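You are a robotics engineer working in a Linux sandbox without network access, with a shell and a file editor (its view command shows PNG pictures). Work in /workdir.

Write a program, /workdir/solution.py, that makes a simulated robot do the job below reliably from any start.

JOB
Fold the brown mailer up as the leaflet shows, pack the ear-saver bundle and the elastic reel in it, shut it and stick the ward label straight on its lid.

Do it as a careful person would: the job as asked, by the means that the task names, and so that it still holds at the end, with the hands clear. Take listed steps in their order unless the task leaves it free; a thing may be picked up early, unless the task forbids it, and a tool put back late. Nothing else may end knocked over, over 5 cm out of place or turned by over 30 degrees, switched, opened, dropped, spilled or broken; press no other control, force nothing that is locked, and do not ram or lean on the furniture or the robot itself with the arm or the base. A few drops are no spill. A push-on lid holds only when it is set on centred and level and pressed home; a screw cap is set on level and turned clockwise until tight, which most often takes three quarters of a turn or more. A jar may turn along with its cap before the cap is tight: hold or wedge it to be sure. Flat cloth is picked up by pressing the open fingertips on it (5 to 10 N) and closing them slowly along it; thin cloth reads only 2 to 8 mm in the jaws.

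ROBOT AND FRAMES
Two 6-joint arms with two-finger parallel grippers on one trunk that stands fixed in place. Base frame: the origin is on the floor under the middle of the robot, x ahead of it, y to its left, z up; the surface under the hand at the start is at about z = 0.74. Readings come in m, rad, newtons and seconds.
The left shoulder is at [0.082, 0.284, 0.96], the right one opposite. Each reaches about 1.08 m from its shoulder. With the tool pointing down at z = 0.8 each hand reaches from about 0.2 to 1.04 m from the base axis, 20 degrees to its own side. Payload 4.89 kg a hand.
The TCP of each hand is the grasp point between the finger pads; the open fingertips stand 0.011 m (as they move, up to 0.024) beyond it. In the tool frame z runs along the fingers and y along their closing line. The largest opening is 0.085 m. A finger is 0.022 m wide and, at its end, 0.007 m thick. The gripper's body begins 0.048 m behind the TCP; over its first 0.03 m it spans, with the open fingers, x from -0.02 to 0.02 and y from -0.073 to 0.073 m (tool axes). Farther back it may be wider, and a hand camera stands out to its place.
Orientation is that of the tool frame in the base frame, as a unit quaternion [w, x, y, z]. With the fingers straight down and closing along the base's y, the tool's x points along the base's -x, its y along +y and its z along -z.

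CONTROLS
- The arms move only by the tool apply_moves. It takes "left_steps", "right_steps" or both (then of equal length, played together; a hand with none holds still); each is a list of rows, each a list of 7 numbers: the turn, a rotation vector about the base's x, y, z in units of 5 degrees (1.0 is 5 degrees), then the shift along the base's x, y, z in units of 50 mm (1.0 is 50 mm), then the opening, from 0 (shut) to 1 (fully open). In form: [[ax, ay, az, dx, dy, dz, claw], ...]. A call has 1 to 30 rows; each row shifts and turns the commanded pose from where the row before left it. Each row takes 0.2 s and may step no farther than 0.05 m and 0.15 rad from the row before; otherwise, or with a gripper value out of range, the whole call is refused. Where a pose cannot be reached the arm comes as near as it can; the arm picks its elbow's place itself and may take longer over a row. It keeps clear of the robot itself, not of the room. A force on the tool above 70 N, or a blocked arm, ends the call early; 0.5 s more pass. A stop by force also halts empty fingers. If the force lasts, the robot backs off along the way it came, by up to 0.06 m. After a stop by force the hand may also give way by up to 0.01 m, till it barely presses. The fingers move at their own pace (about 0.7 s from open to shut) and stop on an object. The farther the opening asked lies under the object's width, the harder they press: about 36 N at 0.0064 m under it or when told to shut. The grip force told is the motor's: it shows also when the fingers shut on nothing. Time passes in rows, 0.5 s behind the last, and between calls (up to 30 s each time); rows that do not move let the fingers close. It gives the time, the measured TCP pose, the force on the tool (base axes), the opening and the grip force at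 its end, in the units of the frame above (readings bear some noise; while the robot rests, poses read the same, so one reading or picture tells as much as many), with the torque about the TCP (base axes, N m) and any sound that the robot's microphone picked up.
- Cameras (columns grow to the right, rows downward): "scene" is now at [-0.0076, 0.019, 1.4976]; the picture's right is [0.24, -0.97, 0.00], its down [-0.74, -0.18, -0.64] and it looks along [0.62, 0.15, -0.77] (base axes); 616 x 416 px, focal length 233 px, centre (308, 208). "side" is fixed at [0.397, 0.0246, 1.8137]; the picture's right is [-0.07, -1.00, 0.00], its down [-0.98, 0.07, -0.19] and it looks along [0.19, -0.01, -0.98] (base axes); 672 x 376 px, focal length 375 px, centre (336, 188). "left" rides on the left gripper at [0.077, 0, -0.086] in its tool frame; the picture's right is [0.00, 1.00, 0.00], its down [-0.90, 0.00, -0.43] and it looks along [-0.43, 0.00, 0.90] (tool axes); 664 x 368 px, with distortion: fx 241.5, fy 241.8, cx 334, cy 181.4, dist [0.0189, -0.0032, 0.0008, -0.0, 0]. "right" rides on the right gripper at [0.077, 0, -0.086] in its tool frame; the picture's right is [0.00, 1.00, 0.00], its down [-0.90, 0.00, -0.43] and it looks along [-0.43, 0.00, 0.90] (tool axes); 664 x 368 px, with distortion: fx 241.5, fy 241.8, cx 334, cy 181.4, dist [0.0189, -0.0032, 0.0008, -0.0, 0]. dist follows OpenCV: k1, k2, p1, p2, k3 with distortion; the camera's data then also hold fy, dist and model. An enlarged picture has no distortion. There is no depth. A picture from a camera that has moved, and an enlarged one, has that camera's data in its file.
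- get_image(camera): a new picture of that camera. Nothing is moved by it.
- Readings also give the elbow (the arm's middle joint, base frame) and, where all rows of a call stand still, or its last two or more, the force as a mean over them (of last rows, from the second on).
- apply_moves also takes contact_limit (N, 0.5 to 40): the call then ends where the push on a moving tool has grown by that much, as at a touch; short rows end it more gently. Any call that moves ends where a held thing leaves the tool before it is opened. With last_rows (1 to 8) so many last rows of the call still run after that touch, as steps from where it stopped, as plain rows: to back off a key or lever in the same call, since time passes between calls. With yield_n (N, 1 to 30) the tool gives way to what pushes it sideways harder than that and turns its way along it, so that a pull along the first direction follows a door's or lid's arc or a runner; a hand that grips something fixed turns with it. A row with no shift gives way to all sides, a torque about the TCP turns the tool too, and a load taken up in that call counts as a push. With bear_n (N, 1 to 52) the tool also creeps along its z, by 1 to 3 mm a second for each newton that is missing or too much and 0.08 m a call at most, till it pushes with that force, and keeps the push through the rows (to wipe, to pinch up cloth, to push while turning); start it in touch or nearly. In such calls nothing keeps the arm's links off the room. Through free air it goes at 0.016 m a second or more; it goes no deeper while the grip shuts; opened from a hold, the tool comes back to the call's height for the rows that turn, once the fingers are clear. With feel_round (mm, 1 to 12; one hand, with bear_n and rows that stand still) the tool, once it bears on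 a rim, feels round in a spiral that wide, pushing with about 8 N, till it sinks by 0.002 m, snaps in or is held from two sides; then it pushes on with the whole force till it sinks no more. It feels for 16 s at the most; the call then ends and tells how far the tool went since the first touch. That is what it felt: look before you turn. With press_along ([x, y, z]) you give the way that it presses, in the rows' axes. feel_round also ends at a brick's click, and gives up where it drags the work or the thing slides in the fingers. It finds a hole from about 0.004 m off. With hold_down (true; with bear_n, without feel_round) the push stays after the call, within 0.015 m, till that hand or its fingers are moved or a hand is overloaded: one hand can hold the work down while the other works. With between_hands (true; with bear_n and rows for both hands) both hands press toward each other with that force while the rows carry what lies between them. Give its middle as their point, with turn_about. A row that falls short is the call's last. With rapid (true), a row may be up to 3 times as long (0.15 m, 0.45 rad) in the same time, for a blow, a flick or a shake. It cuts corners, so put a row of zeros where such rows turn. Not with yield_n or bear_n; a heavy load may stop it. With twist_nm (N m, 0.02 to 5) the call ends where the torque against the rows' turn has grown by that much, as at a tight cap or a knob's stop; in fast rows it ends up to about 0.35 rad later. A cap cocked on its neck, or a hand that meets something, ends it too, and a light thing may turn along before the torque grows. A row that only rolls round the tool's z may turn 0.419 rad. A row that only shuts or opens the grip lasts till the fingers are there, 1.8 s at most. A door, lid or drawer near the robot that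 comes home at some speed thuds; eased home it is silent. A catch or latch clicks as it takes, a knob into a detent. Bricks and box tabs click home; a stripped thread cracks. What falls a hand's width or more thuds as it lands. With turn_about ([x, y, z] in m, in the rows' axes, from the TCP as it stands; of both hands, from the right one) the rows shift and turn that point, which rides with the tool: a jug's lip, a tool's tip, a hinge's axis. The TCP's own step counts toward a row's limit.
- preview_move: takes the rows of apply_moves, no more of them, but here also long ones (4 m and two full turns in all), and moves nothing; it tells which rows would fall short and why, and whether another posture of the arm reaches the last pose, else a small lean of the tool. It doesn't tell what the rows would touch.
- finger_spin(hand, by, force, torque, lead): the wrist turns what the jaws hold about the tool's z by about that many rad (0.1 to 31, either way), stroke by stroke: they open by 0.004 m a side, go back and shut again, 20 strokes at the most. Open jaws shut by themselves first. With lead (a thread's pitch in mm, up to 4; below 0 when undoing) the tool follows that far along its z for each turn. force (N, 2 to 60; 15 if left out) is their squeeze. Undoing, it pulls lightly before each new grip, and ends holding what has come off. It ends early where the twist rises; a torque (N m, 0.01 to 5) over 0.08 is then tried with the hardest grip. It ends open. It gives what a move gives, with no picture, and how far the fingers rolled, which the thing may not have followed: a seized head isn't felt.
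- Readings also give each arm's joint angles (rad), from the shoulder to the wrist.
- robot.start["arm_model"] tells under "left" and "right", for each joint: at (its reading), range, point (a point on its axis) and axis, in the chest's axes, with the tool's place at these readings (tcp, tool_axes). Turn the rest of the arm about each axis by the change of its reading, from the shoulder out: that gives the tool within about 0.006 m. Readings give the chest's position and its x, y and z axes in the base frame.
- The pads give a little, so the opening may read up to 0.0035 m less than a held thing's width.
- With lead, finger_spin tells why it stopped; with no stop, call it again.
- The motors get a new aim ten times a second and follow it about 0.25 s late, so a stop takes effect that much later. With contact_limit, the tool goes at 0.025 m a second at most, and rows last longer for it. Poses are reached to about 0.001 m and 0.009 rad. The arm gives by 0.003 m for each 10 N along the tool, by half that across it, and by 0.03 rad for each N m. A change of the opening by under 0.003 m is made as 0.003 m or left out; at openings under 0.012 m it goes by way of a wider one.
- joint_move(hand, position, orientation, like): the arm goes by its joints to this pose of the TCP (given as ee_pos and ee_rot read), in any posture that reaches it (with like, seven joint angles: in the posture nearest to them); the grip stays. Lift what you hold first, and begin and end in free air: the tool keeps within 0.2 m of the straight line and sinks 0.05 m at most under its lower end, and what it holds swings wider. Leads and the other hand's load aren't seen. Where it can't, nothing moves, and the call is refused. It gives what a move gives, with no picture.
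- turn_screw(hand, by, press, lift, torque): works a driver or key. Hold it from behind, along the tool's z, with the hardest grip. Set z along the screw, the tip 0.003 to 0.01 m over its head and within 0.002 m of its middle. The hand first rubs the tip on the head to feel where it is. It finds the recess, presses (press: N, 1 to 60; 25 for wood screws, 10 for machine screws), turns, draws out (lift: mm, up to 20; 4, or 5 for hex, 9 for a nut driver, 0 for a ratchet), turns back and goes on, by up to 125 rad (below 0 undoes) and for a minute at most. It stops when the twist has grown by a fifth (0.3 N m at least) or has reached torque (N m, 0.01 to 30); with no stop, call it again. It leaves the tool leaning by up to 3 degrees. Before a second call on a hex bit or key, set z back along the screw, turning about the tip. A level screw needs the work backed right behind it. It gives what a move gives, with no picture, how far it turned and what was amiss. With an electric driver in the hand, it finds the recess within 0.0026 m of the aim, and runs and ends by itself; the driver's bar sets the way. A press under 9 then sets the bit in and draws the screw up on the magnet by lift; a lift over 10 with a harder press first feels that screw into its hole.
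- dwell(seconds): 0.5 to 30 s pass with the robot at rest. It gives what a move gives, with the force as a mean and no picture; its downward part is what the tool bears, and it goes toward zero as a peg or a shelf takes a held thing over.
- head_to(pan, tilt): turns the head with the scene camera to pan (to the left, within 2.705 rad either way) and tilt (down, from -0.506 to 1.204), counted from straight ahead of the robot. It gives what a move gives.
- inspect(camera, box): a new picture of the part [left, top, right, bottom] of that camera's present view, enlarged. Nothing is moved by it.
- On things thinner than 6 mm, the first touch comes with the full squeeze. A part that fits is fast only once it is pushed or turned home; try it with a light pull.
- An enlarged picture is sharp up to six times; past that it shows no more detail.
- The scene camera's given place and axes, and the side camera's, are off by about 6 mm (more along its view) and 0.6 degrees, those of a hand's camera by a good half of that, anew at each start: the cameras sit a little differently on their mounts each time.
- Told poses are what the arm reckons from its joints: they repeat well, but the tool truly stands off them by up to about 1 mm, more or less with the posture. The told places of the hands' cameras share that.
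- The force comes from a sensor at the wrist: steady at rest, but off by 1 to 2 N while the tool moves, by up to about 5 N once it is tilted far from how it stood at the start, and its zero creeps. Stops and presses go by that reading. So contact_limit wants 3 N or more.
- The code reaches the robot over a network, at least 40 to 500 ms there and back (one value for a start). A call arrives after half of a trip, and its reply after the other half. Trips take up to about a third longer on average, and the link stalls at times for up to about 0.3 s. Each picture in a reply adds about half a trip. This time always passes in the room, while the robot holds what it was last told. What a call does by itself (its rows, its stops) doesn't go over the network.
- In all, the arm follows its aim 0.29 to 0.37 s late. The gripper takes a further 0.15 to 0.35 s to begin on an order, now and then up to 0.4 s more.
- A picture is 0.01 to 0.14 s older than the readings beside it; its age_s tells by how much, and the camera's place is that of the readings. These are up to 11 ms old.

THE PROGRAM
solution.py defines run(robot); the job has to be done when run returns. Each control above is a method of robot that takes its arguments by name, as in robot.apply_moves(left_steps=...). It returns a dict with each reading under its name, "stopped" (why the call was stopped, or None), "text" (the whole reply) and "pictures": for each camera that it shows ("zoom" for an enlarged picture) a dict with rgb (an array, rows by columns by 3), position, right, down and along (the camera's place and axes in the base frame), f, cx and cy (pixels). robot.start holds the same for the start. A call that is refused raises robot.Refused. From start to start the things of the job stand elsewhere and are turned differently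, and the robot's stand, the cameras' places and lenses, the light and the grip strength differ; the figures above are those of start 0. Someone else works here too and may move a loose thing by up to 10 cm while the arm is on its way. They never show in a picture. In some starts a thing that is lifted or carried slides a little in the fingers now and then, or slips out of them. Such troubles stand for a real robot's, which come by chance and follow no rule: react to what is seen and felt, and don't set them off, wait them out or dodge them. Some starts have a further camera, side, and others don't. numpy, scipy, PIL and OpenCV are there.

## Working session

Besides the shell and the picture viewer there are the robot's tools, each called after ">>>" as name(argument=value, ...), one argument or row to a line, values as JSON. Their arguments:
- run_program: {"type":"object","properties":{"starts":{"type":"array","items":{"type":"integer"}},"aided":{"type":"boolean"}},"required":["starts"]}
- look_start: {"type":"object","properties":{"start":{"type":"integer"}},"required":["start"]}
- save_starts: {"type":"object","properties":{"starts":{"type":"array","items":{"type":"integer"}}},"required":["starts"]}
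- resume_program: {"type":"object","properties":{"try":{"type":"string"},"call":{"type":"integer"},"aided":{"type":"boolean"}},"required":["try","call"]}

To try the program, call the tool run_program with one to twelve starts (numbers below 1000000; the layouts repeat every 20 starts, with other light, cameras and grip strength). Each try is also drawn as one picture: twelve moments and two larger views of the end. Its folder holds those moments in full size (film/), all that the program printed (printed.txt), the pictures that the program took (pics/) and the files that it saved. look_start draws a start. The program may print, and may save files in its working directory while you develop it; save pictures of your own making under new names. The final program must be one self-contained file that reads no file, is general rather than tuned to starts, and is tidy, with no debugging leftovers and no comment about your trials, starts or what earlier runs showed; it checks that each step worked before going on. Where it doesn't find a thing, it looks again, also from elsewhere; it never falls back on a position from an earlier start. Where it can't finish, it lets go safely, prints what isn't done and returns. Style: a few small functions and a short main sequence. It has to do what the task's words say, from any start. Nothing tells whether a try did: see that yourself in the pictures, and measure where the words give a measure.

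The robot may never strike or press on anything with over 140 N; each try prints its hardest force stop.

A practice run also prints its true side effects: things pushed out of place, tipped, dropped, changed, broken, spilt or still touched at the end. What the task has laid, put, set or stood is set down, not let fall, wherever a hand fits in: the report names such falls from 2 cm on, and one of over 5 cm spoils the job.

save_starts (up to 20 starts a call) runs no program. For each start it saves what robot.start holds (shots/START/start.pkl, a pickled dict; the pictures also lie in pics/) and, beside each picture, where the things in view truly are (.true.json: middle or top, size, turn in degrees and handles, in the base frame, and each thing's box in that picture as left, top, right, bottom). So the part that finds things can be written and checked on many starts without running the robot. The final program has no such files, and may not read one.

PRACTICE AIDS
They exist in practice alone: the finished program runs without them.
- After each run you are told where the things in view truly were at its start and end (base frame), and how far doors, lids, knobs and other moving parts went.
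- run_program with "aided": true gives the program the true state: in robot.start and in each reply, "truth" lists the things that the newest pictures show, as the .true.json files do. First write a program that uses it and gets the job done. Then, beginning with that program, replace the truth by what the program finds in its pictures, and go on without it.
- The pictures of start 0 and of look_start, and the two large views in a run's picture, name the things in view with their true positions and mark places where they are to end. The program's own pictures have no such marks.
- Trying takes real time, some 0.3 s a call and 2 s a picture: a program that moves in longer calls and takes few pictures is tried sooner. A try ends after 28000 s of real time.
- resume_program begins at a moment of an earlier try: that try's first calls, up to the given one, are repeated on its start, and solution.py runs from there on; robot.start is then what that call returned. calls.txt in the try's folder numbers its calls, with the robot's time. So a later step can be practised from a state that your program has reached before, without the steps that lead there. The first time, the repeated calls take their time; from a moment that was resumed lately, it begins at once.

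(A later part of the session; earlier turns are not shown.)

```bash
cd /workdir/dev; cat p2_moves.py
```

```text
# ---------------------------------------------------------------- moves: holding and sliding

def watch(hand):
    """Where a hand waits and looks at the mailer."""
    return tip_at((hand * 200, -60, 220), Z, FRONT + 0.8 * hand * X, 85)


def withdraw(arms, *hands):
    arms.fly_both({h: [arms.aim(h).above(110), watch(h)] for h in hands})


def press(arms, hand, point, up, force, camera=FRONT):
    """Presses the shut fingertips down on a point with this force and stays there."""
    pose = touching(point, Z, up, camera)
    arms.fly(hand, [arms.aim(hand).above(100), pose.by(z=70), pose.by(z=8)])
    before = arms.force(hand)
    arms.move(hand, [pose.by(z=-force / 3)], 6)
    felt = arms.force(hand) - before
    arms.move(hand, [arms.aim(hand).by(felt[0] / 3, felt[1] / 3, (felt[2] - force) / 2.6)], 5)


def pinch(arms, hand, pose):
    """Shuts the fingers on a wall and presses it down on the table."""
    arms.move(hand, [pose.by(width=w) for w in (3, 0, 0)])
    arms.move(hand, [pose.by(z=-5.5, width=0)], 4)


def unpinch(arms, hand):
    pose = arms.aim(hand)
    arms.move(hand, [pose.by(z=5, width=26)] * 2)
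    arms.fly(hand, [Pose(pose.p - 70 * pose.R[:, 2], pose.R, 26), watch(hand)])


def riding(arms, poses, way):
    """The ways of hands that ride along with the mailer through these places."""
    way = [arms.frame.place, *way]
    frames = [Frame(*place) for a, b in zip(way, way[1:]) for place in np.linspace(a, b, 8)[1:]]
    return {h: [arms.frame.pose_from_base(f.pose_to_base(pose)) for f in frames] for h, pose in poses.items()}


def slide(arms, hand, way):
    """Slides the mailer through these places by its front wall."""
    pinch_front(arms, hand)
    poses = {hand: arms.aim(hand).by(z=5.5), -hand: arms.aim(-hand)}
    arms.move(hand, [poses[hand]], 5)
    arms.move_both(riding(arms, poses, way))
    arms.frame = Frame(*way[-1])
    unpinch(arms, hand)


Hold = namedtuple('Hold', 'looks entries spots z share')  # share: how much of a stroke the blank follows
HOLDS = [Hold(mirrored([(140, 0)]), mirrored([(152, 128)]), mirrored([(134, 127)]), -0.3, 1)] + [
    Hold(pair, pair, pair, -2, 0.55) for pair in (mirrored([(140, 0)]), [(60, 190), (-60, -70)], [(-60, 190), (60, -70)])]


def at_spots(spots, z, hands, toward_robot, width=0):
    return {h: tip_at((*spot, z), Z, toward_robot + 0.8 * unit([*np.subtract(spot, other), 0]), width)
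            for h, spot, other in zip(hands, spots, spots[::-1])}


def drag(arms, hold, hands, toward_robot, goal):
    """Drags the flat blank toward a goal with two fingertips: in the notches between wings and ears, or, less
    surely, pressed on the card. A stroke that is stopped is just a shorter one."""
    entries, holds = (at_spots(spots, hold.z, hands, toward_robot) for spots in (hold.entries, hold.spots))
    arms.fly_both({h: [entries[h].above(70), entries[h].by(z=12)] for h in NAME})
    arms.move_both({h: [entries[h], holds[h]] for h in NAME}, 6)
    with suppress(Failed):
        arms.move_both(riding(arms, holds, [goal]), 20)
    looks = riding(arms, at_spots(hold.looks, 220, hands, toward_robot, 85), [goal])
    arms.move_both({h: [arms.aim(h).by(*4 * unit(arms.aim(h).p - arms.aim(-h).p))] for h in NAME})
    arms.fly_both({h: [arms.aim(h).by(z=20), arms.aim(h).above(70), looks[h][-1]] for h in NAME})


# ---------------------------------------------------------------- moves: front and back wall

def notch_pose(hand, angle, back, height=-1.5):
    """The shut fingertips in the thumb notch, with floor and front wall tipped up about the back crease."""
    c, s = cos_sin(angle)
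    up = np.array([0, s, c])
    return tip_at((0, 56.5, 1.5) + (178.5 + back) * np.array([0, -c, s]) + (height - 1.5) * up, up, hand * X)


def wedge_up(arms, hand):
    """Jams the fingertips in the thumb notch and lifts it, so that the front edge stays off the table."""
    arms.fly(hand, [notch_pose(hand, 0, 10, 60), notch_pose(hand, 0, 10, 7)])
    before = arms.force(hand)
    arms.move(hand, [notch_pose(hand, 0, back) for back in (10, 9.9, 3, -2)], 4)
    back = -2 - np.clip(10.5 + (arms.force(hand) - before)[1], -6, 10.5) / 3.3
    arms.move(hand, [notch_pose(hand, 0, back)], 4)
    arms.move(hand, [notch_pose(hand, a, back - 1.5 * min(1, a / 20)) for a in range(1, 38, 2)])
    arms.move(hand, [notch_pose(hand, a, back - 1) for a in (30, 23, 16)], 20)
    clear = notch_pose(hand, 16, 15, 0)
    arms.fly(hand, [clear, clear.by(y=-25, z=10)], 20)


def under_front(hand, floor, wall, depth=20, gap=0):
    """One open finger under the front wall, with the floor and the wall at these angles to the table."""
    (cf, sf), (cw, sw), (ct, st) = cos_sin(floor), cos_sin(wall), cos_sin(np.clip(88 - wall, 0, 25))
    up = np.array([0, -st, ct])
    along = 62.8 - depth * (wall > 88)
    point = np.array([hand * 50, 56.5 - 113 * cf - along * cw - 1.5 * sw, 1.5 + 113 * sf + along * sw - 1.5 * cw])
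    point -= up * depth * (wall <= 88) + gap * np.array([0, ct, st])
    return tip_at(point + up * max(0, 2.5 - point[2]) / ct, up, hand * X, 60, FRONT)


def scoop(arms, hand):
    """Slides a finger under the front edge and heaves it up until the back crease gives."""
    def at(inward, z=1.8):
        return tip_at((hand * 50, -119.3 + inward, z), lean(0, -25), hand * X, 60, FRONT)

    arms.fly(hand, [at(-25, 40), at(-9, 10)])
    before = arms.force(hand)
    arms.move(hand, [at(-8), at(0)], 5)
    for inward in (3, 5.5, 8, 11):
        arms.move(hand, [at(inward)], 5)
        push = (before - arms.force(hand))[1]
        if push > 4:
            break
    inward -= push / 2.7
    first, depth, preload = max(1, 0.9 + 0.7 * inward), np.clip(inward / 0.42, 0, 20), 2 * (push > 4)
    arms.move(hand, [under_front(hand, a, a, np.interp(a, (20, 38), (depth, 20)), np.interp(a, (20, 38), (-preload, 0)))
                     for a in (first, first + 2, 13, 20, 29, 38, 48, 58)], 12)
    arms.move(hand, [under_front(hand, a, a) for a in (46, 34, 22, 12)], 30)


def fold_front(arms, hand):
    """Folds the front wall up. The other hand is left pressing the floor."""
    def on_floor(angle, z=0):
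        c, s = cos_sin(angle)
        return tip_at((-hand * 28, 67.5 - 52 * c + 1.5 * s, 5.2 + 52 * s + z), lean(-hand * 20, -5), FRONT)

    def at_wall(angle, gap=0):
        return under_front(hand, 0, angle, np.interp(angle, (50, 80), (20, 15)), gap)

    press(arms, -hand, (-hand * 55, 100, 3), lean(-hand * 22, 5), 32)
    wedge_up(arms, hand)
    scoop(arms, hand)
    arms.fly(-hand, [arms.aim(-hand).above(50), on_floor(50, 10), on_floor(40)])
    arms.move(-hand, [on_floor(a) for a in (30, 20, 12)], 8)
    arms.move_both({-hand: [on_floor(a, z) for a, z in ((9, -1), (6, -3), (3, -6), (0, -9), (0, -13), (0, -17))],
                    hand: [under_front(hand, *a) for a in ((9, 13), (6, 16), (3, 20), (0, 25), (0, 28), (0, 31))]}, 10)
    arms.move(hand, [at_wall(a) for a in (42, 54, 66, 78, 88, 100, 112, 124, 132, 139)], 12)
    clear = at_wall(62, 6)
    arms.fly(hand, [at_wall(a) for a in (124, 108, 92, 78, 62)] + [clear, clear.by(y=-10, z=70)], 20)
    arms.fly(hand, [watch(hand)])


def behind_lid(hand, angle, x=70, outward=45, radius=180, backward=0):
    """The shut fingertips behind back wall and lid, which stand at this angle."""
    c, s = cos_sin(angle)
    gap = 11 * s + 32 * max(c, 0) + 4 * max(-c, 0) + 1.5
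    return tip_at((hand * x, 56.5 + radius * c + gap * s, max(7, 1.5 + radius * s - gap * c)),
                  lean(hand * outward, backward), FRONT)


def fold_back(arms, hand):
    """Lifts the lid from below and holds the back wall far over, so that it springs back to upright."""
    def at(angle):
        return behind_lid(hand, angle, np.interp(angle, (130, 145), (70, 45)), np.interp(angle, (130, 145), (45, 28)),
                          np.interp(angle, (88, 105, 125), (180, 110, 56)), np.interp(angle, (70, 95), (0, 15)))

    press(arms, -hand, (-hand * 195, 0, 3), lean(-hand * 20), 38)
    arms.fly(hand, [arms.aim(hand).above(70), tip_at((hand * 170, 60, 140), lean(hand * 40), FRONT),
                    tip_at((hand * 175, 235, 110), lean(hand * 35), FRONT), behind_lid(hand, 12, 125).by(y=8, z=20)])
    arms.move(hand, [at(12).by(y=8)], 15)
    arms.move(hand, [at(a) for a in (22, 35, 45, 60, 75, 88, 105, 125, 135, 145, 156, 166)], 25)
    arms.wait(18)
    arms.fly(hand, [at(a) for a in (145, 130, 115, 100, 88)] + [behind_lid(hand, 84, 130, backward=10)], 40)
    arms.fly(hand, [tip_at((hand * 215, 70, 190), lean(hand * 35), FRONT), watch(hand)])
    withdraw(arms, -hand)


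# ---------------------------------------------------------------- moves: side walls

def pinch_front(arms, hand):
    """Gathers the leaning front wall upright between the fingers and holds it."""
    def at(y, z, width):
        return tip_at((hand * 45, y, z), lean(hand * 14), hand * X, width)

    arms.fly(hand, [at(-78, 30, 85).by(hand * 20, 0, 75), at(-78, 30, 85)])
    arms.move(hand, [at(-72, 30, 74), at(-66, 31, 60), at(-61, 32, 46), at(-58, 33, 32), at(-56.5, 34, 18)])
    pinch(arms, hand, at(-56.5, 34, 0))


def fold_ear(arms, hand, end):
    """Sweeps the ear at the front (-1) or back (1) into the box, far enough that it stays in."""
    def at(angle, gap=1.5):
        c, s = cos_sin(angle)
        up = (hand * 0.75, -end * 0.2 * max(0, angle - 60) / 95, 0.66)
        return touching((hand * (100 + 32 * c), end * (56.5 - 32 * s), 16), np.array([hand * s, end * c, 0]), up, gap=gap)

    start, clear = at(0, 17.5), at(90, 13.5)
    last = [start] if end < 0 else [start.by(hand * 32, 40, 8), start.by(-hand * 14, 38)]
    arms.fly(hand, [start.by(hand * 46, -end * 60, 25), start.by(hand * 46, 0, 15)] + last)
    arms.move(hand, [at(a) for a in (0, 10, 20, 32, 45, 60, 75, 90, 105, 119, 133, 147, 160)], 12)
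    arms.fly(hand, [at(130), at(105), clear, clear.by(hand * 35, 0, 40)], 25)


def fold_ears(arms, hand):
    arms.fly(hand, [tip_at((hand * 200, -60, 120), lean(hand * 45), FRONT)])
    fold_ear(arms, hand, -1)
    fold_ear(arms, hand, 1)


def raise_side(arms, hand, lift):
    """Gets under the side flap while the holding hand lifts the box, and stands the flap up."""
    def at(angle):
        c, s = cos_sin(angle)
        radius, gap = np.interp(angle, (0, 45), (118, 112)), np.interp(angle, (0, 30, 60, 90), (16, 16, 8, 7))
        return tip_at((hand * (103.3 + radius * c + gap * s), np.interp(angle, (10, 60), (-20, 0)),
                       max(5, 1.5 + radius * s - gap * c)), lean(hand * np.interp(angle, (20, 60), (42, 30))), FRONT)

    holding = arms.aim(-hand)
    arms.move_both({hand: [at(0).by(hand * 29, 0, 55), at(0).by(hand * 28)], -hand: [holding.by(z=lift)]}, 25)
    arms.move(hand, [at(0)], 10)
    arms.move_both({hand: [at(10), at(18)], -hand: [holding]}, 12)
    arms.move(hand, [at(a) for a in (30, 45, 60, 75, 90)], 22)


def roll_side(arms, hand):
    """Rolls the inner wall over the ears, the outer crease first, and levers its tabs into their slots. Ends
    astride the wall."""
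    def inner(x, z, width=0, outward=0):
        return tip_at((hand * x, 0, z), lean(hand * outward), FRONT, width, -hand * X)

    def near_crease(angle):
        outward = np.interp(angle, (20, 85), (32, 0))
        (c, s), (co, so) = cos_sin(angle), cos_sin(outward)
        return inner(102.3 - 23 * s + 1.5 * c + 7 * co, 64 + 23 * c + 1.5 * s - 7 * so, 0, outward)

    def lever(tilt, width, z=0):
        up = lean(-hand * tilt)
        return tip_at((hand * 104.9, 0, 46 + z) - 34 * up, up, FRONT, width, hand * X)

    def astride(z, width):
        return tip_at((hand * 100, 0, z), Z, FRONT, width)

    arms.move(hand, [near_crease(a) for a in (-5, 5, 15, 30, 45, 60, 75, 88)] + [inner(75, 66), inner(63, 65)], 10)
    arms.move(hand, [inner(63, 66, width) for width in (12, 24, 36, 48, 60, 72, 72)])
    arms.move(hand, [inner(63, 54, 72), inner(63, 46, 68)], 6)
    arms.move(hand, [inner(*a) for a in ((64, 43, 60), (66, 39, 52), (69, 35, 44), (74, 28, 34), (80, 21, 26), (84, 17, 22))])
    before = arms.clicks
    for width, z in ((11, 0), (13, -2), (9, -1)):
        arms.move(hand, [lever(0, 17, z + 2), lever(0, width, z + 1), lever(0, width, z)])
        for tilts in ((3, 6, 9), (11, 13), (15, 17), (19, 21)):
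            arms.move(hand, [lever(tilt, width, z) for tilt in tilts])
            if arms.clicks >= before + 2:
                break
        arms.move(hand, [lever(0.7 * tilts[-1], 16, 2), lever(0.35 * tilts[-1], 20, 4), lever(0, 22, 4)])
        if arms.clicks >= before + 2:
            break
    arms.move(hand, [lever(0, 24, 14), astride(40, 30), astride(80, 30)])
    arms.move(hand, [astride(76, 0).by(-hand * 5)] * 2)
    arms.move(hand, [astride(56, 0).by(-hand * 5)], 5)
    arms.move(hand, [astride(76, 0).by(-hand * 5), astride(76, 30), astride(76, 30)])


def take_over(arms, hand):
    """The hand that stands over its finished side wall holds the box by it, and the other lets go."""
    pose = tip_at((hand * 100, 0, 25), Z, FRONT, 30)
    arms.move(hand, [pose], 20)
    pinch(arms, hand, pose)
    unpinch(arms, -hand)


# ---------------------------------------------------------------- moves: packing

GRIPS = {'bundle': (26, 54, 10), 'reel': (54, 80, 6)}  # width, opening and height of the fingertips
PACKED = {'bundle': (0, -25, 0), 'reel': (0, 19, 0)}
PLAY = {'bundle': (8, 12, 10), 'reel': (45, 25, 90)}  # how far an item may lie from its place in the box


def grip_pose(item, place):
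    """The open fingers round an item that lies at this place of the frame, with the camera along its x."""
    width, opening, height = GRIPS[item]
    return tip_at((*place[:2], height), Z, (*cos_sin(place[2]), 0), width).by(width=opening)


def packing_pose(item, hand, place):
    """The fingers shut on an item that lies at this place in the box, with the hand clear of the lid."""
    width, _, height = GRIPS[item]
    camera = turn(Z, wrap(place[2], 180)) @ X * hand if item == 'bundle' else FRONT
    up = lean(0, np.interp(place[1], (-25, 19, 45), (6, -12, -22)))
    return tip_at((*place[:2], height + 4), up, camera, width).by(width=width - 8)


def take_in_box(arms, hand, item, place):
    """Takes hold of an item that lies out of place in the box, and lifts it a little."""
    pose = packing_pose(item, hand, place)
    astride = pose.by(width=pose.width + 26)
    arms.fly(hand, [astride.by(hand * 120, -30, 130), astride.by(y=-12, z=86), astride.by(z=30)])
    arms.move(hand, [astride], 5, contact_limit=6)
    pose = arms.aim(hand).by(width=pose.width)
    arms.move(hand, [pose] * 3 + [pose.by(z=22)], 15)


def set_down(arms, hand, pose):
    """Lowers what the hand holds till it touches, and lets go of it."""
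    arms.fly(hand, [pose.by(z=22)], 25)
    arms.move(hand, [pose.by(z=-3)], 5, contact_limit=4)
    pose = arms.aim(hand)
    arms.move(hand, [pose.by(width=pose.width + 18)] * 2)
    arms.fly(hand, [Pose(pose.p - 95 * pose.R[:, 2], pose.R, pose.width + 18)])


# ---------------------------------------------------------------- moves: the lid

def hold_front(arms, hand):
    def at(z):
        return tip_at((0, -56.5, z), lean(hand * 14), hand * X, 22)

    arms.fly(hand, [at(150).by(hand * 30, -20), at(85), at(36)])
    pinch(arms, hand, at(36))


def pinch_wing(arms, hand):
    """Sweeps a wing of the upright lid forward, and pinches it flat against the lid."""
    def finger(x, y, width=0):
        return tip_at((hand * (x + 6.3), y, 121), lean(hand * 55), hand * X, width, FRONT)

    def sweep(angle, gap=0):
        c, s = cos_sin(angle)
        return finger(92 + 38 * c + 1.5 * s, 63 - 38 * s + 1.5 * c + gap)

    arms.fly(hand, [sweep(0).by(hand * 70, -60, 60), sweep(0).by(hand * 55, 22, 15), sweep(0, 20)])
    arms.move(hand, [sweep(a) for a in (0, 12, 25, 38, 52, 66, 80)], 10)
    arms.move(hand, [finger(100, 26, width) for width in (12, 24, 36, 46, 46)])
    arms.move(hand, [finger(*a) for a in ((92, 26, 46), (85, 27, 43), (78, 28, 40), (72, 31, 35), (67, 35, 28), (63, 40, 21),
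                                          (61, 46, 14), (60, 50, 9), (60, 53, 4), (60, 54, 2), (60, 54, 2))])


def leave_wing(arms, hand):
    pose = arms.aim(hand)
    arms.move(hand, [pose.by(y=8 - width / 2, width=width) for width in (16, 30, 44)]
              + [pose.by(hand * 20, -16, 8, 48), pose.by(hand * 45, -16, 20, 48)])
    arms.fly(hand, [pose.by(hand * 100, -40, 55, 48), watch(hand)])


def fold_wings(arms, hand):
    """Folds both wings. The other hand is left holding the lid upright by its wing."""
    hold_front(arms, -hand)
    pinch_wing(arms, hand)
    unpinch(arms, -hand)
    pinch_wing(arms, -hand)
    arms.wait(3)
    leave_wing(arms, hand)


def over_tuck(hand, lid, tuck, slack=0):
    """The fingers astride the crease between lid and tuck flap, with the lid tipped forward by this angle."""
    (cl, sl), (ct, st), tilt = cos_sin(lid), cos_sin(lid + tuck), np.interp(lid, (20, 66), (0, 15))
    corner = np.array([0, 56.5 - 109.5 * sl, 63 + 109.5 * cl])
    finger = corner + 36 * np.array([0, -st, ct]) + 1.5 * np.array([0, ct, st])
    width = ((corner - finger) @ (0, cl, sl) + 1.5) / cos_sin(lid - tilt)[0]
    return tip_at(finger, lean(hand * 8, -tilt), hand * X, width + slack, FRONT)


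def fold_tuck(arms, hand):
    """Folds the tuck flap and keeps it folded, while the other hand lets go of the lid."""
    def finger(y, z, width=0):
        return tip_at((0, y, z), lean(hand * 8), hand * X, width, FRONT)

    def sweep(angle, gap=0):
        c, s = cos_sin(angle)
        return finger(63 - 40 * s + 1.5 * c + gap, 174 + 40 * c + 1.5 * s)

    arms.fly(hand, [tip_at((hand * 150, 0, 270), lean(hand * 20), hand * X), sweep(0, 20).by(z=50), sweep(0, 20)])
    arms.move(hand, [sweep(a) for a in (0, 12, 25, 38, 52, 66, 78)], 10)
    arms.move(hand, [finger(23, 184, width) for width in (12, 24, 36, 48, 48)])
    arms.move(hand, [over_tuck(hand, *a) for a in ((0, 88, 10), (0, 98, 7), (1, 106, 4), (3, 112, 0))], 6)
    leave_wing(arms, -hand)


def shut_lid(arms, hand):
    """Guides the tuck flap in behind the front wall, and pushes the lid down with the rear finger."""
    press(arms, -hand, (-hand * 109, 5, 63.5), lean(-hand * 14), 19, -hand * X)
    arms.move(hand, [over_tuck(hand, a, np.interp(a, (0, 50), (112, 117))) for a in (8, 16, 24, 32, 40, 48, 55, 61, 66)], 10)
    pose = arms.aim(hand)
    rear = pose.tip + pose.R[:, 1] * np.sign(pose.R[1, 1]) * pose.width / 2
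    arms.move(hand, [tip_at(rear - sink * Z, lean(hand * 8, -tilt), hand * X, width, Y) for sink, tilt, width in
                     ((0, 12, 60), (1, 8, 66), (2, 4, 72), (4, 0, 78), (8, 0, 80), (12, 0, 80), (16, 0, 80), (20, 0, 80))])
    arms.fly(hand, [arms.aim(hand).above(100)])


def press_lid_home(arms, hand):
    press(arms, hand, (0, -38, 63), lean(hand * 8), 8, hand * X)
    arms.wait(3)
    withdraw(arms, LEFT, RIGHT)


# ---------------------------------------------------------------- moves: the label

def on_label(side, pitch, width=0):
    """The fingers on the label's free corner at this side, seen from the label's middle."""
    c, s = cos_sin(pitch)
    return tip_at((side * 27, -11.5 - 9 * c, 9 * s), (0, -c, s), side * X, width)


def before_feeder(side):
    return tip_at((0, -108, 190), lean(0, -15), side * X, 70)


def peel_label(arms, hand, side):
    """Pinches the label's overhanging corner and peels it off the feeder."""
    def at(pitch, width=0):
        return on_label(side, pitch, width).by(*LABEL_ON_FEEDER)

    arms.fly(hand, [at(24, 24).by(0, -50, 30), at(24, 24).by(0, -30, -3)])
    arms.move(hand, [at(24, 24).by(z=-3)], 8)
    arms.move(hand, [at(24, width) for width in (12, 0, 0, 0)])
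    arms.move(hand, [at(45), at(60)] + [at(60).by(-0.4 * side * k, 0.3 * k, k) for k in (6, 15, 25, 35, 50, 65, 80)], 4)
    arms.move(hand, [at(30).by(-27 * side, -20, 100)], 10)


def over_lid(side, height):
    return on_label(side, 30).by(*LABEL_ON_LID + (0, 0.1 * height, 1 + height))


def over_label(hand):
    """Where a hand looks down on the label's place."""
    return tip_at(LABEL_ON_LID + (hand * 60, 10, 115), lean(hand * 12), -hand * X, 85)


def lay_label(arms, hand, side, off=(0, 0, 0)):
    """Lays the label on the lid, allowing for how far it is off (x, y, turn) in the fingers. The other hand
    presses it there while the fingers open and leave."""
    def at(height):
        pose, back = over_lid(side, height), turn(Z, -off[2])
        return Pose(LABEL_ON_LID + back @ (pose.p - LABEL_ON_LID - (*off[:2], 0)), back @ pose.R, 0)

    arms.fly(hand, [at(55)])
    arms.move(hand, [at(height) for height in (40, 22, 12, 5, 0)], 5)
    press(arms, -hand, LABEL_ON_LID + (-side * 8, 14, 0), lean(-hand * 20), 14, hand * X)
    pose = arms.aim(hand)
    upward = pose.R[:, 1] * np.sign(pose.R[2, 1])
    arms.move(hand, [pose.by(*upward * width / 2, width) for width in (8, 16, 16)])
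    arms.move(hand, [arms.aim(hand).by(0, -30, 8)], 5)
    arms.fly(hand, [arms.aim(hand).by(hand * 60, -30, 70), watch(hand)])


def press_label(arms, hand):
    """Presses the label down all over."""
    for x, y in ((-25, 23), (0, 23), (25, 23), (25, 0), (0, 0), (-25, 0), (-25, -23), (0, -23), (25, -23)):
        pose = tip_at(LABEL_ON_LID + (x, y, 0), Z, -hand * X)
        arms.move(hand, [arms.aim(hand).above(74), pose.by(z=10), pose.by(z=3), pose.by(z=-4), pose.by(z=-4)], 15)
    arms.fly(hand, [arms.aim(hand).above(110), over_label(hand)])


# ---------------------------------------------------------------- moves: whole stages

def calibration_poses():
    return [{h: tip_at((h * x, y, z), Z, FRONT + h * outward * X, 85) for h in NAME}
            for x, y, z, outward in ((190, 40, 270, -0.5), (150, 0, 150, 5), (200, -60, 220, 0.8))]


def wall_moves(arms, hand):
    for poses in calibration_poses():
        arms.fly_both({h: [pose] for h, pose in poses.items()})
    fold_front(arms, hand)
    fold_back(arms, -hand)


def side_moves(arms, first):
    pinch_front(arms, -first)
    for hand in (first, -first):
        fold_ears(arms, hand)
        raise_side(arms, hand, 45 if hand == first else 30)
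        roll_side(arms, hand)
        if hand == first:
            take_over(arms, hand)


def closing_moves(arms, option):
    hand, (label_hand, side), packer = option
    for item in ITEMS:
        take_in_box(arms, packer, item, PACKED[item])
    withdraw(arms, packer)
    fold_wings(arms, hand)
    fold_tuck(arms, hand)
    shut_lid(arms, hand)
    press_lid_home(arms, hand)
    arms.fly_both({label_hand: [over_lid(side, 55)], -label_hand: [over_label(-label_hand)]})
    lay_label(arms, label_hand, side)
    press_label(arms, -label_hand)
```

```bash
cd /workdir/dev; cat p3_plan.py p4_bench.py
```

```text
# ---------------------------------------------------------------- finding room to work

def bare_table(view):
    """The pixels of smooth and pale regions."""
    shade = cv2.GaussianBlur(view.light, (0, 0), 1) + 0.01
    rough = cv2.morphologyEx(shade, cv2.MORPH_GRADIENT, round_kernel(2)) / shade
    labels, count = ndimage.label((shade > 0.5) & (view.brown < 0.45) & (rough < 0.1) & (view.clear > 0))
    pale = np.r_[False, ndimage.mean(shade, labels, np.arange(1, count + 1)) > 0.8]
    return cv2.dilate(pale[labels].astype('u1'), round_kernel(2))


class Room:
    """Where the table is and what stands on it, as distances on a grid."""
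    CELL, TALL = 8, 280
    GRID = level_grid((700, 0), 1200, CELL, TABLE)

    def __init__(self, views, known):
        """Reads the table from pictures. Whatever is on it besides the known solids counts as tall."""
        bare, covered = np.zeros((2,) + self.GRID.shape[:2])
        for view in views:
            open_view, plain = view.clear * (1 - cv2.dilate(view.silhouette(known), round_kernel(6))), bare_table(view)
            bare += view.sample(view.clear * plain, self.GRID) > 0.5
            covered += view.sample(open_view * (1 - plain), self.GRID) > 0.5
        things = cv2.dilate(footprint(known, self.GRID), round_kernel(6)) > 0
        bare = cv2.morphologyEx((bare > covered).astype('u1'), cv2.MORPH_OPEN, round_kernel(2)) > 0
        labels, _ = ndimage.label(bare | things)
        places = self.GRID[bare & (labels == np.bincount(labels[things]).argmax())]
        table = footprint([places], self.GRID) > 0
        free = cv2.morphologyEx((bare | things).astype('u1'), cv2.MORPH_OPEN, round_kernel(5))
        tall = cv2.morphologyEx(self.behind_edge(places) * (1 - free), cv2.MORPH_OPEN, round_kernel(3))
        self.support = self.distance(~table)
        self.things = {'tall': (self.TALL, self.distance(tall > 0)), 'robot': (60, self.distance(self.GRID[..., 0] < 160))}

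    def behind_edge(self, places):
        """The cells that may be table: those behind the longest edge that the seen part turns to the robot."""
        corners = cv2.approxPolyDP(cv2.convexHull(places[:, :2].astype('f')), 12, True)[:, 0]
        edges = np.roll(corners, -1, 0) - corners
        facing = corners[:, 0] * edges[:, 1] - corners[:, 1] * edges[:, 0] < 0
        along = unit([*edges[np.argmax(np.linalg.norm(edges, axis=1) * facing)], 0])
        inside = np.ones(self.GRID.shape[:2], 'u1')
        for axis in (along, np.cross(Z, along)):
            low, high = (places @ axis).min(), (places @ axis).max()
            inside &= ((self.GRID @ axis > low + 25) | (high < 0)) & ((self.GRID @ axis < high - 25) | (low > 0))
        return inside

    def distance(self, mask):
        """How far each cell lies outside the mask; below zero inside it."""
        return ((ndimage.distance_transform_edt(~mask) - ndimage.distance_transform_edt(mask)) * self.CELL).astype('f')

    def put(self, name, solids):
        self.things[name] = np.vstack(solids)[:, 2].max() - TABLE, self.distance(footprint(solids, self.GRID) > 0)

    def look_up(self, field, points):
        cells = ((points[..., :2] - self.GRID[0, 0, :2]) / self.CELL + 0.5).astype(int).clip(0, len(field) - 1)
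        return field[cells[..., 1], cells[..., 0]]

    def clearance(self, points, ignoring=()):
        """How far points are from the things that stand on the table."""
        gaps = []
        for height, field in map(self.things.get, set(self.things) - set(ignoring)):
            aside, over = self.look_up(field, points), points[..., 2] - TABLE - height
            gaps.append(np.where(over > 0, np.hypot(np.maximum(aside, 0), over), aside))
        return np.min(gaps, axis=0)


class Rehearsal(Arms):
    """Goes through moves without the robot, to tell how much room the arms would have to spare."""

    def __init__(self, shoulder, start, moves=None, frame=Frame(0, 0, 0)):
        self.shoulder, self.frame, self.clicks, self.aims, self.moments = shoulder, frame, 0, {}, []
        self.play({h: [self.frame.pose_to_base(pose)] for h, pose in start.items()})
        if moves:
            moves(self)
        kept, marks = [], np.zeros((0, 3 * len(start), 3))
        for moment in self.moments:
            mark = [pose.p + pose.R @ arm for pose in moment.values() for arm in (0 * Z, -240 * Z, 80 * X)]
            if (np.linalg.norm(marks - mark, axis=2).max(1) > 45).all():
                kept.append(moment)
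                marks = np.r_[marks, [mark]]
        self.poses = {h: Pose(*map(np.array, zip(*(moment[h] for moment in kept)))) for h in start}
        tips = np.array([pose.tip + side * pose.R[:, 1] * pose.width / 2
                         for moment in self.moments for pose in moment.values() for side in NAME])
        self.tips = tips[np.unique((tips / 12).round(), axis=0, return_index=True)[1]]

    def play(self, paths, **options):
        for row in zip(*paths.values()):
            self.aims.update(zip(paths, row))
            self.moments.append({h: self.aim(h) for h in self.aims})

    def force(self, hand):
        return np.zeros(3)

    def settle(self, hand):
        pass

    def wait(self, seconds):
        pass

    def postures(self, places):
        return {h: posture(h, self.shoulder[h], carried(places, poses.p), turn(Z, places[:, 2])[:, None] @ poses.R)
                for h, poses in self.poses.items()}

    def spares(self, room, places, ignoring=()):
        """The room that is left to each limit, for each place of the frame and each moment."""
        arms, places = self.postures(np.atleast_2d(places)), np.atleast_2d(places)
        spare = [room.look_up(room.support, carried(places, self.tips[self.tips[:, 2] < 5])) - 5,
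                 room.clearance(carried(places, self.tips), ignoring) - 10]
        for hand, (balls, radii, span, roll) in arms.items():
            spare += [790 - span, span - 185, 2 * (175 - np.abs(roll)),
                      gap_between(balls[..., :13, :], radii[:13], balls[..., -9:, :], radii[-9:]) - 20,
                      (room.clearance(balls[..., :-9, :], ignoring) - radii[:-9]).min(-1) - 5]
            if -hand in arms:
                spare.append(gap_between(balls, radii, arms[-hand].balls[..., 10:, :], radii[10:]) - 25)
        return spare

    def leeway(self, room, places, ignoring=()):
        """For each place of the frame, the least room that is left anywhere."""
        return np.hstack(self.spares(room, places, ignoring)).min(1)

    def low_parts(self, place):
        """Solids that cover where the hands come near the table."""
        parts = [(tip, 12) for tip in Frame(*place).to_base(self.tips)]
        for arm in self.postures(place[None]).values():
            parts += [part for balls in arm.balls[0] for part in zip(balls, arm.radii)]
        return [ball + disc(radius, 0, 0) for ball, radius in parts if ball[2] - radius < TABLE + 35]


def carried(places, points):
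    """Points of a frame that stands at each of the places (x, y, yaw), in the base frame."""
    return points @ np.swapaxes(turn(Z, places[:, 2]), 1, 2) + (places * (1, 1, 0) + TABLE * Z)[:, None]


def outline(solids):
    points = along_edges(solids, edge_samples(solids))
    return points[np.unique((points / 22).round(), axis=0, return_index=True)[1]]


Slide = namedtuple('Slide', 'worth leeway way')


class Slides:
    """The places to which the mailer can be slid from where it is, and the effort that it takes."""
    PIVOT, STEPS = np.array([0, 50, 0]), np.array([20, 20, 7.5])
    LATTICE = np.moveaxis(np.mgrid[-16:17, -16:17, -24:25], 0, -1)

    def __init__(self, room, frame, solids, ignoring):
        pivots = self.LATTICE.reshape(-1, 3) * self.STEPS + (*frame.to_base(self.PIVOT)[:2], frame.yaw)
        self.places, points = pivots - turn(Z, pivots[:, 2]) @ self.PIVOT, outline(solids)
        self.spare = np.concatenate([np.minimum(
            room.clearance(carried(part, points), ignoring).min(1),
            room.look_up(room.support, carried(part, block(-60, 60, 0, 80, 0, 0))).min(1))
            for part in np.array_split(self.places, 60)])
        toll = np.interp(self.spare, (-20, 5, 30), (2000, 120, 20)).reshape(self.LATTICE.shape[:3])
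        self.effort = np.where(self.LATTICE.any(-1), np.inf, 0)
        for _ in range(70):
            self.effort = np.minimum(self.effort, ndimage.minimum_filter(self.effort, 3) + toll
                                     + 0.1 * np.linalg.norm(self.LATTICE, axis=-1))

    def best(self, leeway):
        """The slide to the place where leeway(places) is best for the effort."""
        def worth(spare, effort):
            return np.interp(spare, (-500, 4, 18), (-1500, 4, 18)) - 10 * (effort > 0) - effort / 60

        effort = self.effort.ravel()
        hope = worth(self.spare + 5, effort)
        best = (-np.inf, 0, 0)
        for part in np.array_split(np.argsort(-hope)[:12000], 200):
            if hope[part[0]] < best[0]:
                break
            spare = np.minimum(leeway(self.places[part]), self.spare[part] + 5)
            best = max(best, *zip(worth(spare, effort[part]), spare, part))
        return Slide(*best[:2], self.way_to(best[2]))

    def way_to(self, number):
        """The places from the present one to this one, in straight stretches of at most five steps."""
        shape = self.effort.shape
        way, spare = [np.array(np.unravel_index(number, shape))], self.spare.reshape(shape)
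        while self.effort[tuple(way[0])] > 0:
            near = (way[0] + np.argwhere(np.ones((3, 3, 3))) - 1).clip(0, np.subtract(shape, 1))
            way.insert(0, near[self.effort[tuple(near.T)].argmin()])

        def least(cells):
            return min(15, spare[tuple(np.round(cells).astype(int).T)].min())

        corners = [0]
        while corners[-1] < len(way) - 1:
            i = corners[-1]
            corners.append(max(k for k in range(i + 1, min(i + 6, len(way)))
                               if least(np.linspace(way[i], way[k], k - i + 1)) >= least(way[i:k + 1])))
        return self.places.reshape(*shape, 3)[tuple(np.array(way)[corners].T)]


# ---------------------------------------------------------------- the bench: what lies where

class Bench:
    """Keeps track of the mailer and the things round it, and moves them to make room."""

    def __init__(self, arms):
        self.arms, self.room = arms, None
        self.mount_errors = {h: np.zeros(6) for h in NAME}
        self.folds, self.places = {}, {}
        self.middle = np.mean([arms.aim(h).tip[1] for h in NAME])
        self.closer = self.peel = None

    def look(self, *hands):
        """New pictures from these hands' cameras, with the robot's own parts left out."""
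        views, arms = [], self.arms
        for hand in hands:
            view = View(arms.robot.get_image(camera=NAME[hand])['pictures'][NAME[hand]], hand, self.mount_errors[hand])
            view.hide_fingers(arms.measured(hand))
            for h in NAME:
                arm, first = posture(h, arms.shoulder[h], *arms.measured(h)[:2]), 10 * (h == hand)
                view.hide_balls(arm.balls[first:], arm.radii[first:])
            views.append(view)
        return views

    def find(self, name, views, around, radius):
        """Looks for a thing on the table, and notes where it is. Returns whether it was seen."""
        thing = THINGS[name]
        grid = level_grid(around, radius, 3, TABLE + thing.level)
        allowed = self.room.look_up(self.room.support, grid) > 0
        allowed &= np.any([np.linalg.norm(grid - shoulder, axis=-1) < 1100 for shoulder in self.arms.shoulder.values()], axis=0)
        if name in self.places:
            allowed &= self.room.look_up(self.room.things['tall'][1], grid) > -20
        place = locate(views, thing, grid, allowed)
        if place is not None:
            self.places[name] = facing_label(views, place) if name == 'feeder' else place
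            self.room.put(name, standing(thing.solids, place))
        return place is not None

    def find_in_box(self, item, hand):
        """Looks for an item from a hand that stands over the box. Returns whether it was seen."""
        views, frame = self.look(hand), self.arms.frame
        if item == 'reel':
            place = reel_in_box(views[0], frame)
        else:
            place = locate(views, THINGS[item], level_grid(frame.origin, 100, 3, TABLE + 13))
        if place is not None:
            self.places[item] = place
        return place is not None

    def overviews(self):
        """Yields pictures of the table from high above, from one place after another."""
        arms, aside = self.arms, np.sign(self.middle + 200)
        for y in self.middle + aside * np.array([0, -200, 120]):
            views = []
            for x, z, tilt in ((400, 470, 0), (500, 490, -25)):
                poses = {h: tip_at((x, y - h * 270, TABLE + z), lean(tilt), -X, 85) for h in NAME}
                arms.travel({h: arms.frame.pose_from_base(poses[h]) for h in NAME}, 400)
                views += self.look(*NAME)
            yield views

    def survey(self):
        """Finds the blank, the things and the free table."""
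        views = []
        for more in self.overviews():
            views, self.places = views + more, {}
            place = locate(views, BLANK, level_grid((600, self.middle), 800, 5, TABLE))
            if place is None:
                continue
            self.room = Room(views, standing(BLANK.solids, place))
            if all(self.find(name, views, place, 700) for name in THINGS):
                known = {name: standing(THINGS[name].solids, self.places[name]) for name in THINGS}
                self.room = Room(views, sum(known.values(), standing(BLANK.solids, place)))
                self.arms.frame = Frame(*place)
                for name, solids in known.items():
                    self.room.put(name, solids)
                return
        raise Failed('not all things were found')

    def seek(self, name):
        """Looks all over the table for a thing that is not where it was."""
        for views in self.overviews():
            if any(self.find(name, some, self.arms.frame.place, 700) for some in [views] + [[view] for view in views]):
                return
        raise Failed(f'the {name} is not to be seen')

    def calibrate(self):
        """Finds how the cameras sit on their mounts, from pictures of the flat blank."""
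        views, blank = [], BLANK.solids
        for poses in calibration_poses():
            self.arms.fly_both({h: [pose] for h, pose in poses.items()})
            views += self.look(*NAME)

        def shape(numbers):
            self.mount_errors = {LEFT: numbers[3:9], RIGHT: numbers[9:]}
            for view in views:
                view.correct(self.mount_errors[view.hand])
            return standing(blank, numbers)

        start = sweep(views, 'brown', lambda n: standing(blank, n), self.arms.frame.place, (100, 100, 25))
        numbers, _ = fit(views, 'brown', shape, [*start] + [0] * 12, [10, 10, 3] + [3, 3, 3, 0.4, 0.4, 0.4] * 2, (8, 4, 3))
        shape(numbers)
        self.arms.frame = Frame(*numbers[:3])

    def measure(self, hands, *creases):
        """Finds where the mailer lies and how far these creases are folded, from where the hands stand."""
        views = self.look(*hands)

        def shape(numbers):
            return standing(mailer({**self.folds, **dict(zip(creases, numbers[3:]))}), numbers)

        guess, results = [*self.arms.frame.place, *(self.folds.get(c, 0) for c in creases)], []
        for spans in ((15, 15, 4), (50, 50, 15), (120, 120, 45)):
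            start = sweep(views, 'brown', shape, guess, [*spans] + [80] * len(creases))
            results.append(fit(views, 'brown', shape, start, [8, 8, 3] + [10] * len(creases), (6, 4, 3)))
            if results[-1][1] > 0.7:
                break
        numbers, agreement = max(results, key=lambda result: result[1])
        if agreement < 0.35:
            raise Failed('the mailer does not look as it should')
        self.arms.frame = Frame(*numbers[:3])
        self.folds.update(zip(creases, numbers[3:]))
        return agreement

    def rehearse(self, start, moves=None):
        """Goes through moves from these poses, while the other hand stays where it is."""
        return Rehearsal(self.arms.shoulder, {h: start.get(h, self.arms.aim(h)) for h in NAME}, moves, self.arms.frame)

    def leeway(self, start, moves=None, ignoring=()):
        return self.rehearse(start, moves).leeway(self.room, self.arms.frame.place, ignoring)[0]

    def aside(self, hand, part=1):
        """A pose this part of the way from where a hand is to high before its own shoulder."""
        arms = self.arms
        tip = arms.aim(hand).tip
        tip += part * (arms.frame.from_base(arms.shoulder[hand] + (320, 0, 180)) - tip)
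        return tip_at(tip, Z, -X @ arms.frame.R, arms.aims[hand].width).above(240)

    def travel(self, goals, height, then=lambda arms: None, ignoring=()):
        """Takes the roomiest way to the goals. A hand that would hinder the other, then too, first stands aside."""
        def go(arms, away, higher, bend):
            if away:
                arms.travel({h: poses[away] for h, poses in asides.items()}, 240)
            arms.travel(goals, height + higher, bend)

        def cost(away, higher, bend):
            rehearsal = self.rehearse({}, lambda arms: (go(arms, away, higher, bend), then(arms)))
            spare = np.hstack(rehearsal.spares(self.room, self.arms.frame.place, ignoring))
            return np.maximum(0, 15 - spare).sum() + 8 * away + higher / 10 + abs(bend) / 20

        asides = {h: [self.aside(h, part) for part in np.linspace(0, 1, 4)] for h in NAME if -h in goals}
        ways = [(0, 0, 0)] if cost(0, 0, 0) < 5 else product(range(4), (0, 110), (0, 120, -120))
        go(self.arms, *min(ways, key=lambda way: cost(*way)))

    def make_room(self, moves, options):
        """Brings the mailer to where there is room for moves(arms, option). Returns the option to take."""
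        arms = self.arms
        rehearsals = [Rehearsal(arms.shoulder, {h: watch(h) for h in NAME}, lambda a: moves(a, option)) for option in options]

        def best(ignoring):
            slides = Slides(self.room, arms.frame, mailer(self.folds), ignoring)
            return max(((slides.best(lambda places: r.leeway(self.room, places, ignoring)), r, option)
                        for r, option in zip(rehearsals, options)), key=lambda choice: choice[0].worth)

        for attempt in range(16):
            plan, _, option = best(())
            if plan.worth < -12 and attempt < 3:
                other, rehearsal, _ = best(ITEMS)
                if other.worth > plan.worth + 12 and self.clear_away(other.way, rehearsal):
                    continue
            if len(plan.way) == 1:
                break
            if self.folds:
                self.watch()
                slide(arms, max(NAME, key=lambda h: self.leeway({}, lambda a: pinch_front(a, h))), plan.way[1:])
            else:
                self.drag_to(plan.way[1])
            self.measure(NAME)
        if plan.leeway < -25:
            raise Failed('there is no room to work')
        self.watch()
        return option

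    def watch(self):
        """Brings both hands to where they look at the mailer."""
        if any(np.linalg.norm(self.arms.aim(h).p - watch(h).p) > 12 for h in NAME):
            self.travel({h: watch(h) for h in NAME}, 240 if self.folds else 220)

    def drag_to(self, goal):
        """One stroke that drags the flat blank toward a goal, in the surest way for which there is room."""
        arms = self.arms
        toward_robot = -X @ arms.frame.R

        def start(hold, hands):
            return at_spots(hold.looks, 220, hands, toward_robot, 85)

        def worth(hold, hands):
            support, *others = self.rehearse(start(hold, hands), lambda a: drag(a, hold, hands, toward_robot, goal)).spares(
                self.room, arms.frame.place)
            spare = np.hstack(others).min()
            return min(0, spare) + spare / 50 + min(0, support.min()) * (1.1 - hold.share) + 25 * hold.share

        hold, hands = max(product(HOLDS, permutations(NAME)), key=lambda way: worth(*way))
        self.travel(start(hold, hands), 220)
        self.measure(NAME)
        drag(arms, hold, hands, toward_robot, goal)
        arms.frame = Frame(*arms.frame.place + hold.share * (goal - arms.frame.place))

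    def in_frame(self, place):
        return np.array([*self.arms.frame.from_base((*place[:2], TABLE))[:2], place[2] - self.arms.frame.yaw])

    def ways_to_grip(self, item, place):
        turns = (0, 180) if item == 'bundle' else range(0, 360, 30)
        return [self.in_frame(place + (0, 0, angle)) for angle in turns]

    def best_grip(self, item, hands):
        """The grip on an item that leaves most room: that room, the hand and the item's place in the frame."""
        def leeway(hand, spot):
            pose = grip_pose(item, spot).by(z=15)
            spare = self.leeway({hand: pose.above(200), -hand: self.aside(-hand)}, lambda a: a.fly(hand, [pose]), [item])
            return min(40, spare) - abs(self.arms.roll(hand, pose)) / 20 - np.linalg.norm(self.arms.aim(hand).p - pose.p) / 30

        return max((leeway(h, spot), h, tuple(spot)) for h in hands for spot in self.ways_to_grip(item, self.places[item]))

    def pick(self, item, hands=NAME):
        """Picks an item up, looking again till it lies still under the fingers. Returns the hand."""
        arms, width, height = self.arms, GRIPS[item][0], 200
        for _ in range(12):
            seen = self.places[item]
            leeway, hand, spot = self.best_grip(item, hands)
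            if leeway < -50:
                break
            pose, now = grip_pose(item, spot), arms.aim(hand)
            if np.linalg.norm(now.p[:2] - pose.p[:2]) > 25 or now.R[:, 0] @ pose.R[:, 0] < 0.8:
                height = max(height, 200)
                self.travel({hand: pose.above(height)}, 250, lambda a: a.fly(hand, [pose]), [item])
            else:
                arms.fly(hand, [pose.above(height)])
            if not self.find(item, self.look(hand), seen, 130 + height):
                if height > 300:
                    self.seek(item)
                height = 200 if height > 300 else 330
            elif height > 40 or np.linalg.norm(self.places[item][:2] - seen[:2]) > 6:
                height = 40
            else:
                pose = grip_pose(item, min(self.ways_to_grip(item, self.places[item]), key=lambda s: abs(wrap(s[2] - spot[2]))))
                if not arms.move(hand, [pose.above(34), pose], 5, contact_limit=6):
                    arms.move(hand, [pose.by(width=width - 8)] * 3)
                    arms.fly(hand, [pose.by(z=40, width=width - 8)], 15)
                    if self.holds(hand, item):
                        del self.room.things[item]
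                        return hand
                    arms.move(hand, [pose.by(z=12, width=width - 8), pose.by(z=12), pose.by(z=12)], 10)
                height = 200
        raise Failed(f'the {item} could not be picked up')

    def holds(self, hand, item):
        return abs(self.arms.measured(hand).width - GRIPS[item][0]) < 5.5

    def clear_away(self, way, rehearsal):
        """Moves the items that lie in the mailer's way or the hands' to freer spots. Returns whether it moved any."""
        arms, room, moved = self.arms, self.room, False
        between = [place for a, b in zip(way, way[1:]) for place in np.linspace(a, b, 5)] + [way[-1]]
        needed = sum((standing(mailer(self.folds), place) for place in between), rehearsal.low_parts(way[-1]))
        needed = room.distance(footprint(needed, room.GRID) > 0)
        for item in ITEMS:
            place, points = self.places[item], outline(THINGS[item].solids)
            spots = np.mgrid[-600:601:20, -600:601:20, 0:360:30].reshape(3, -1).T + place * (1, 1, 0)
            lying = carried(spots, points)
            spare = np.min([room.clearance(lying, [item]), room.look_up(room.support, lying) - 8,
                            room.look_up(needed, lying)], axis=(0, 2))
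            now = room.look_up(needed, carried(place[None], points)).min()
            spots, spare = spots[spare > max(now + 20, 10)], spare[spare > max(now + 20, 10)]
            if now > 10 or not len(spots):
                continue
            reach = {h: Rehearsal(arms.shoulder, {h: grip_pose(item, (0, 0, 0))}).leeway(room, spots, [item]) for h in NAME}
            hands = [h for h in NAME if reach[h].max() > 10 and self.best_grip(item, [h])[0] > -15]
            if not hands:
                continue
            hand = self.pick(item, hands)
            worth = np.minimum(np.minimum(spare, reach[hand]), 35) - np.linalg.norm((spots - place)[:, :2], axis=1) / 40
            self.carry(hand, item, spots[worth.argmax()])
            moved = True
        return moved

    def carry(self, hand, item, spot):
        """Sets the item that a hand holds down at a spot of the table."""
        arms = self.arms
        pose = grip_pose(item, self.in_frame(spot)).by(width=arms.aims[hand].width)
        self.travel({hand: pose.above(50)}, 200 if self.folds else 110)
        set_down(arms, hand, pose)
        arms.fly(hand, [arms.aim(hand).above(240, 85)])
        self.places[item] = spot
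        if not self.find(item, self.look(hand), spot, 400):
            self.room.put(item, standing(THINGS[item].solids, spot))
```

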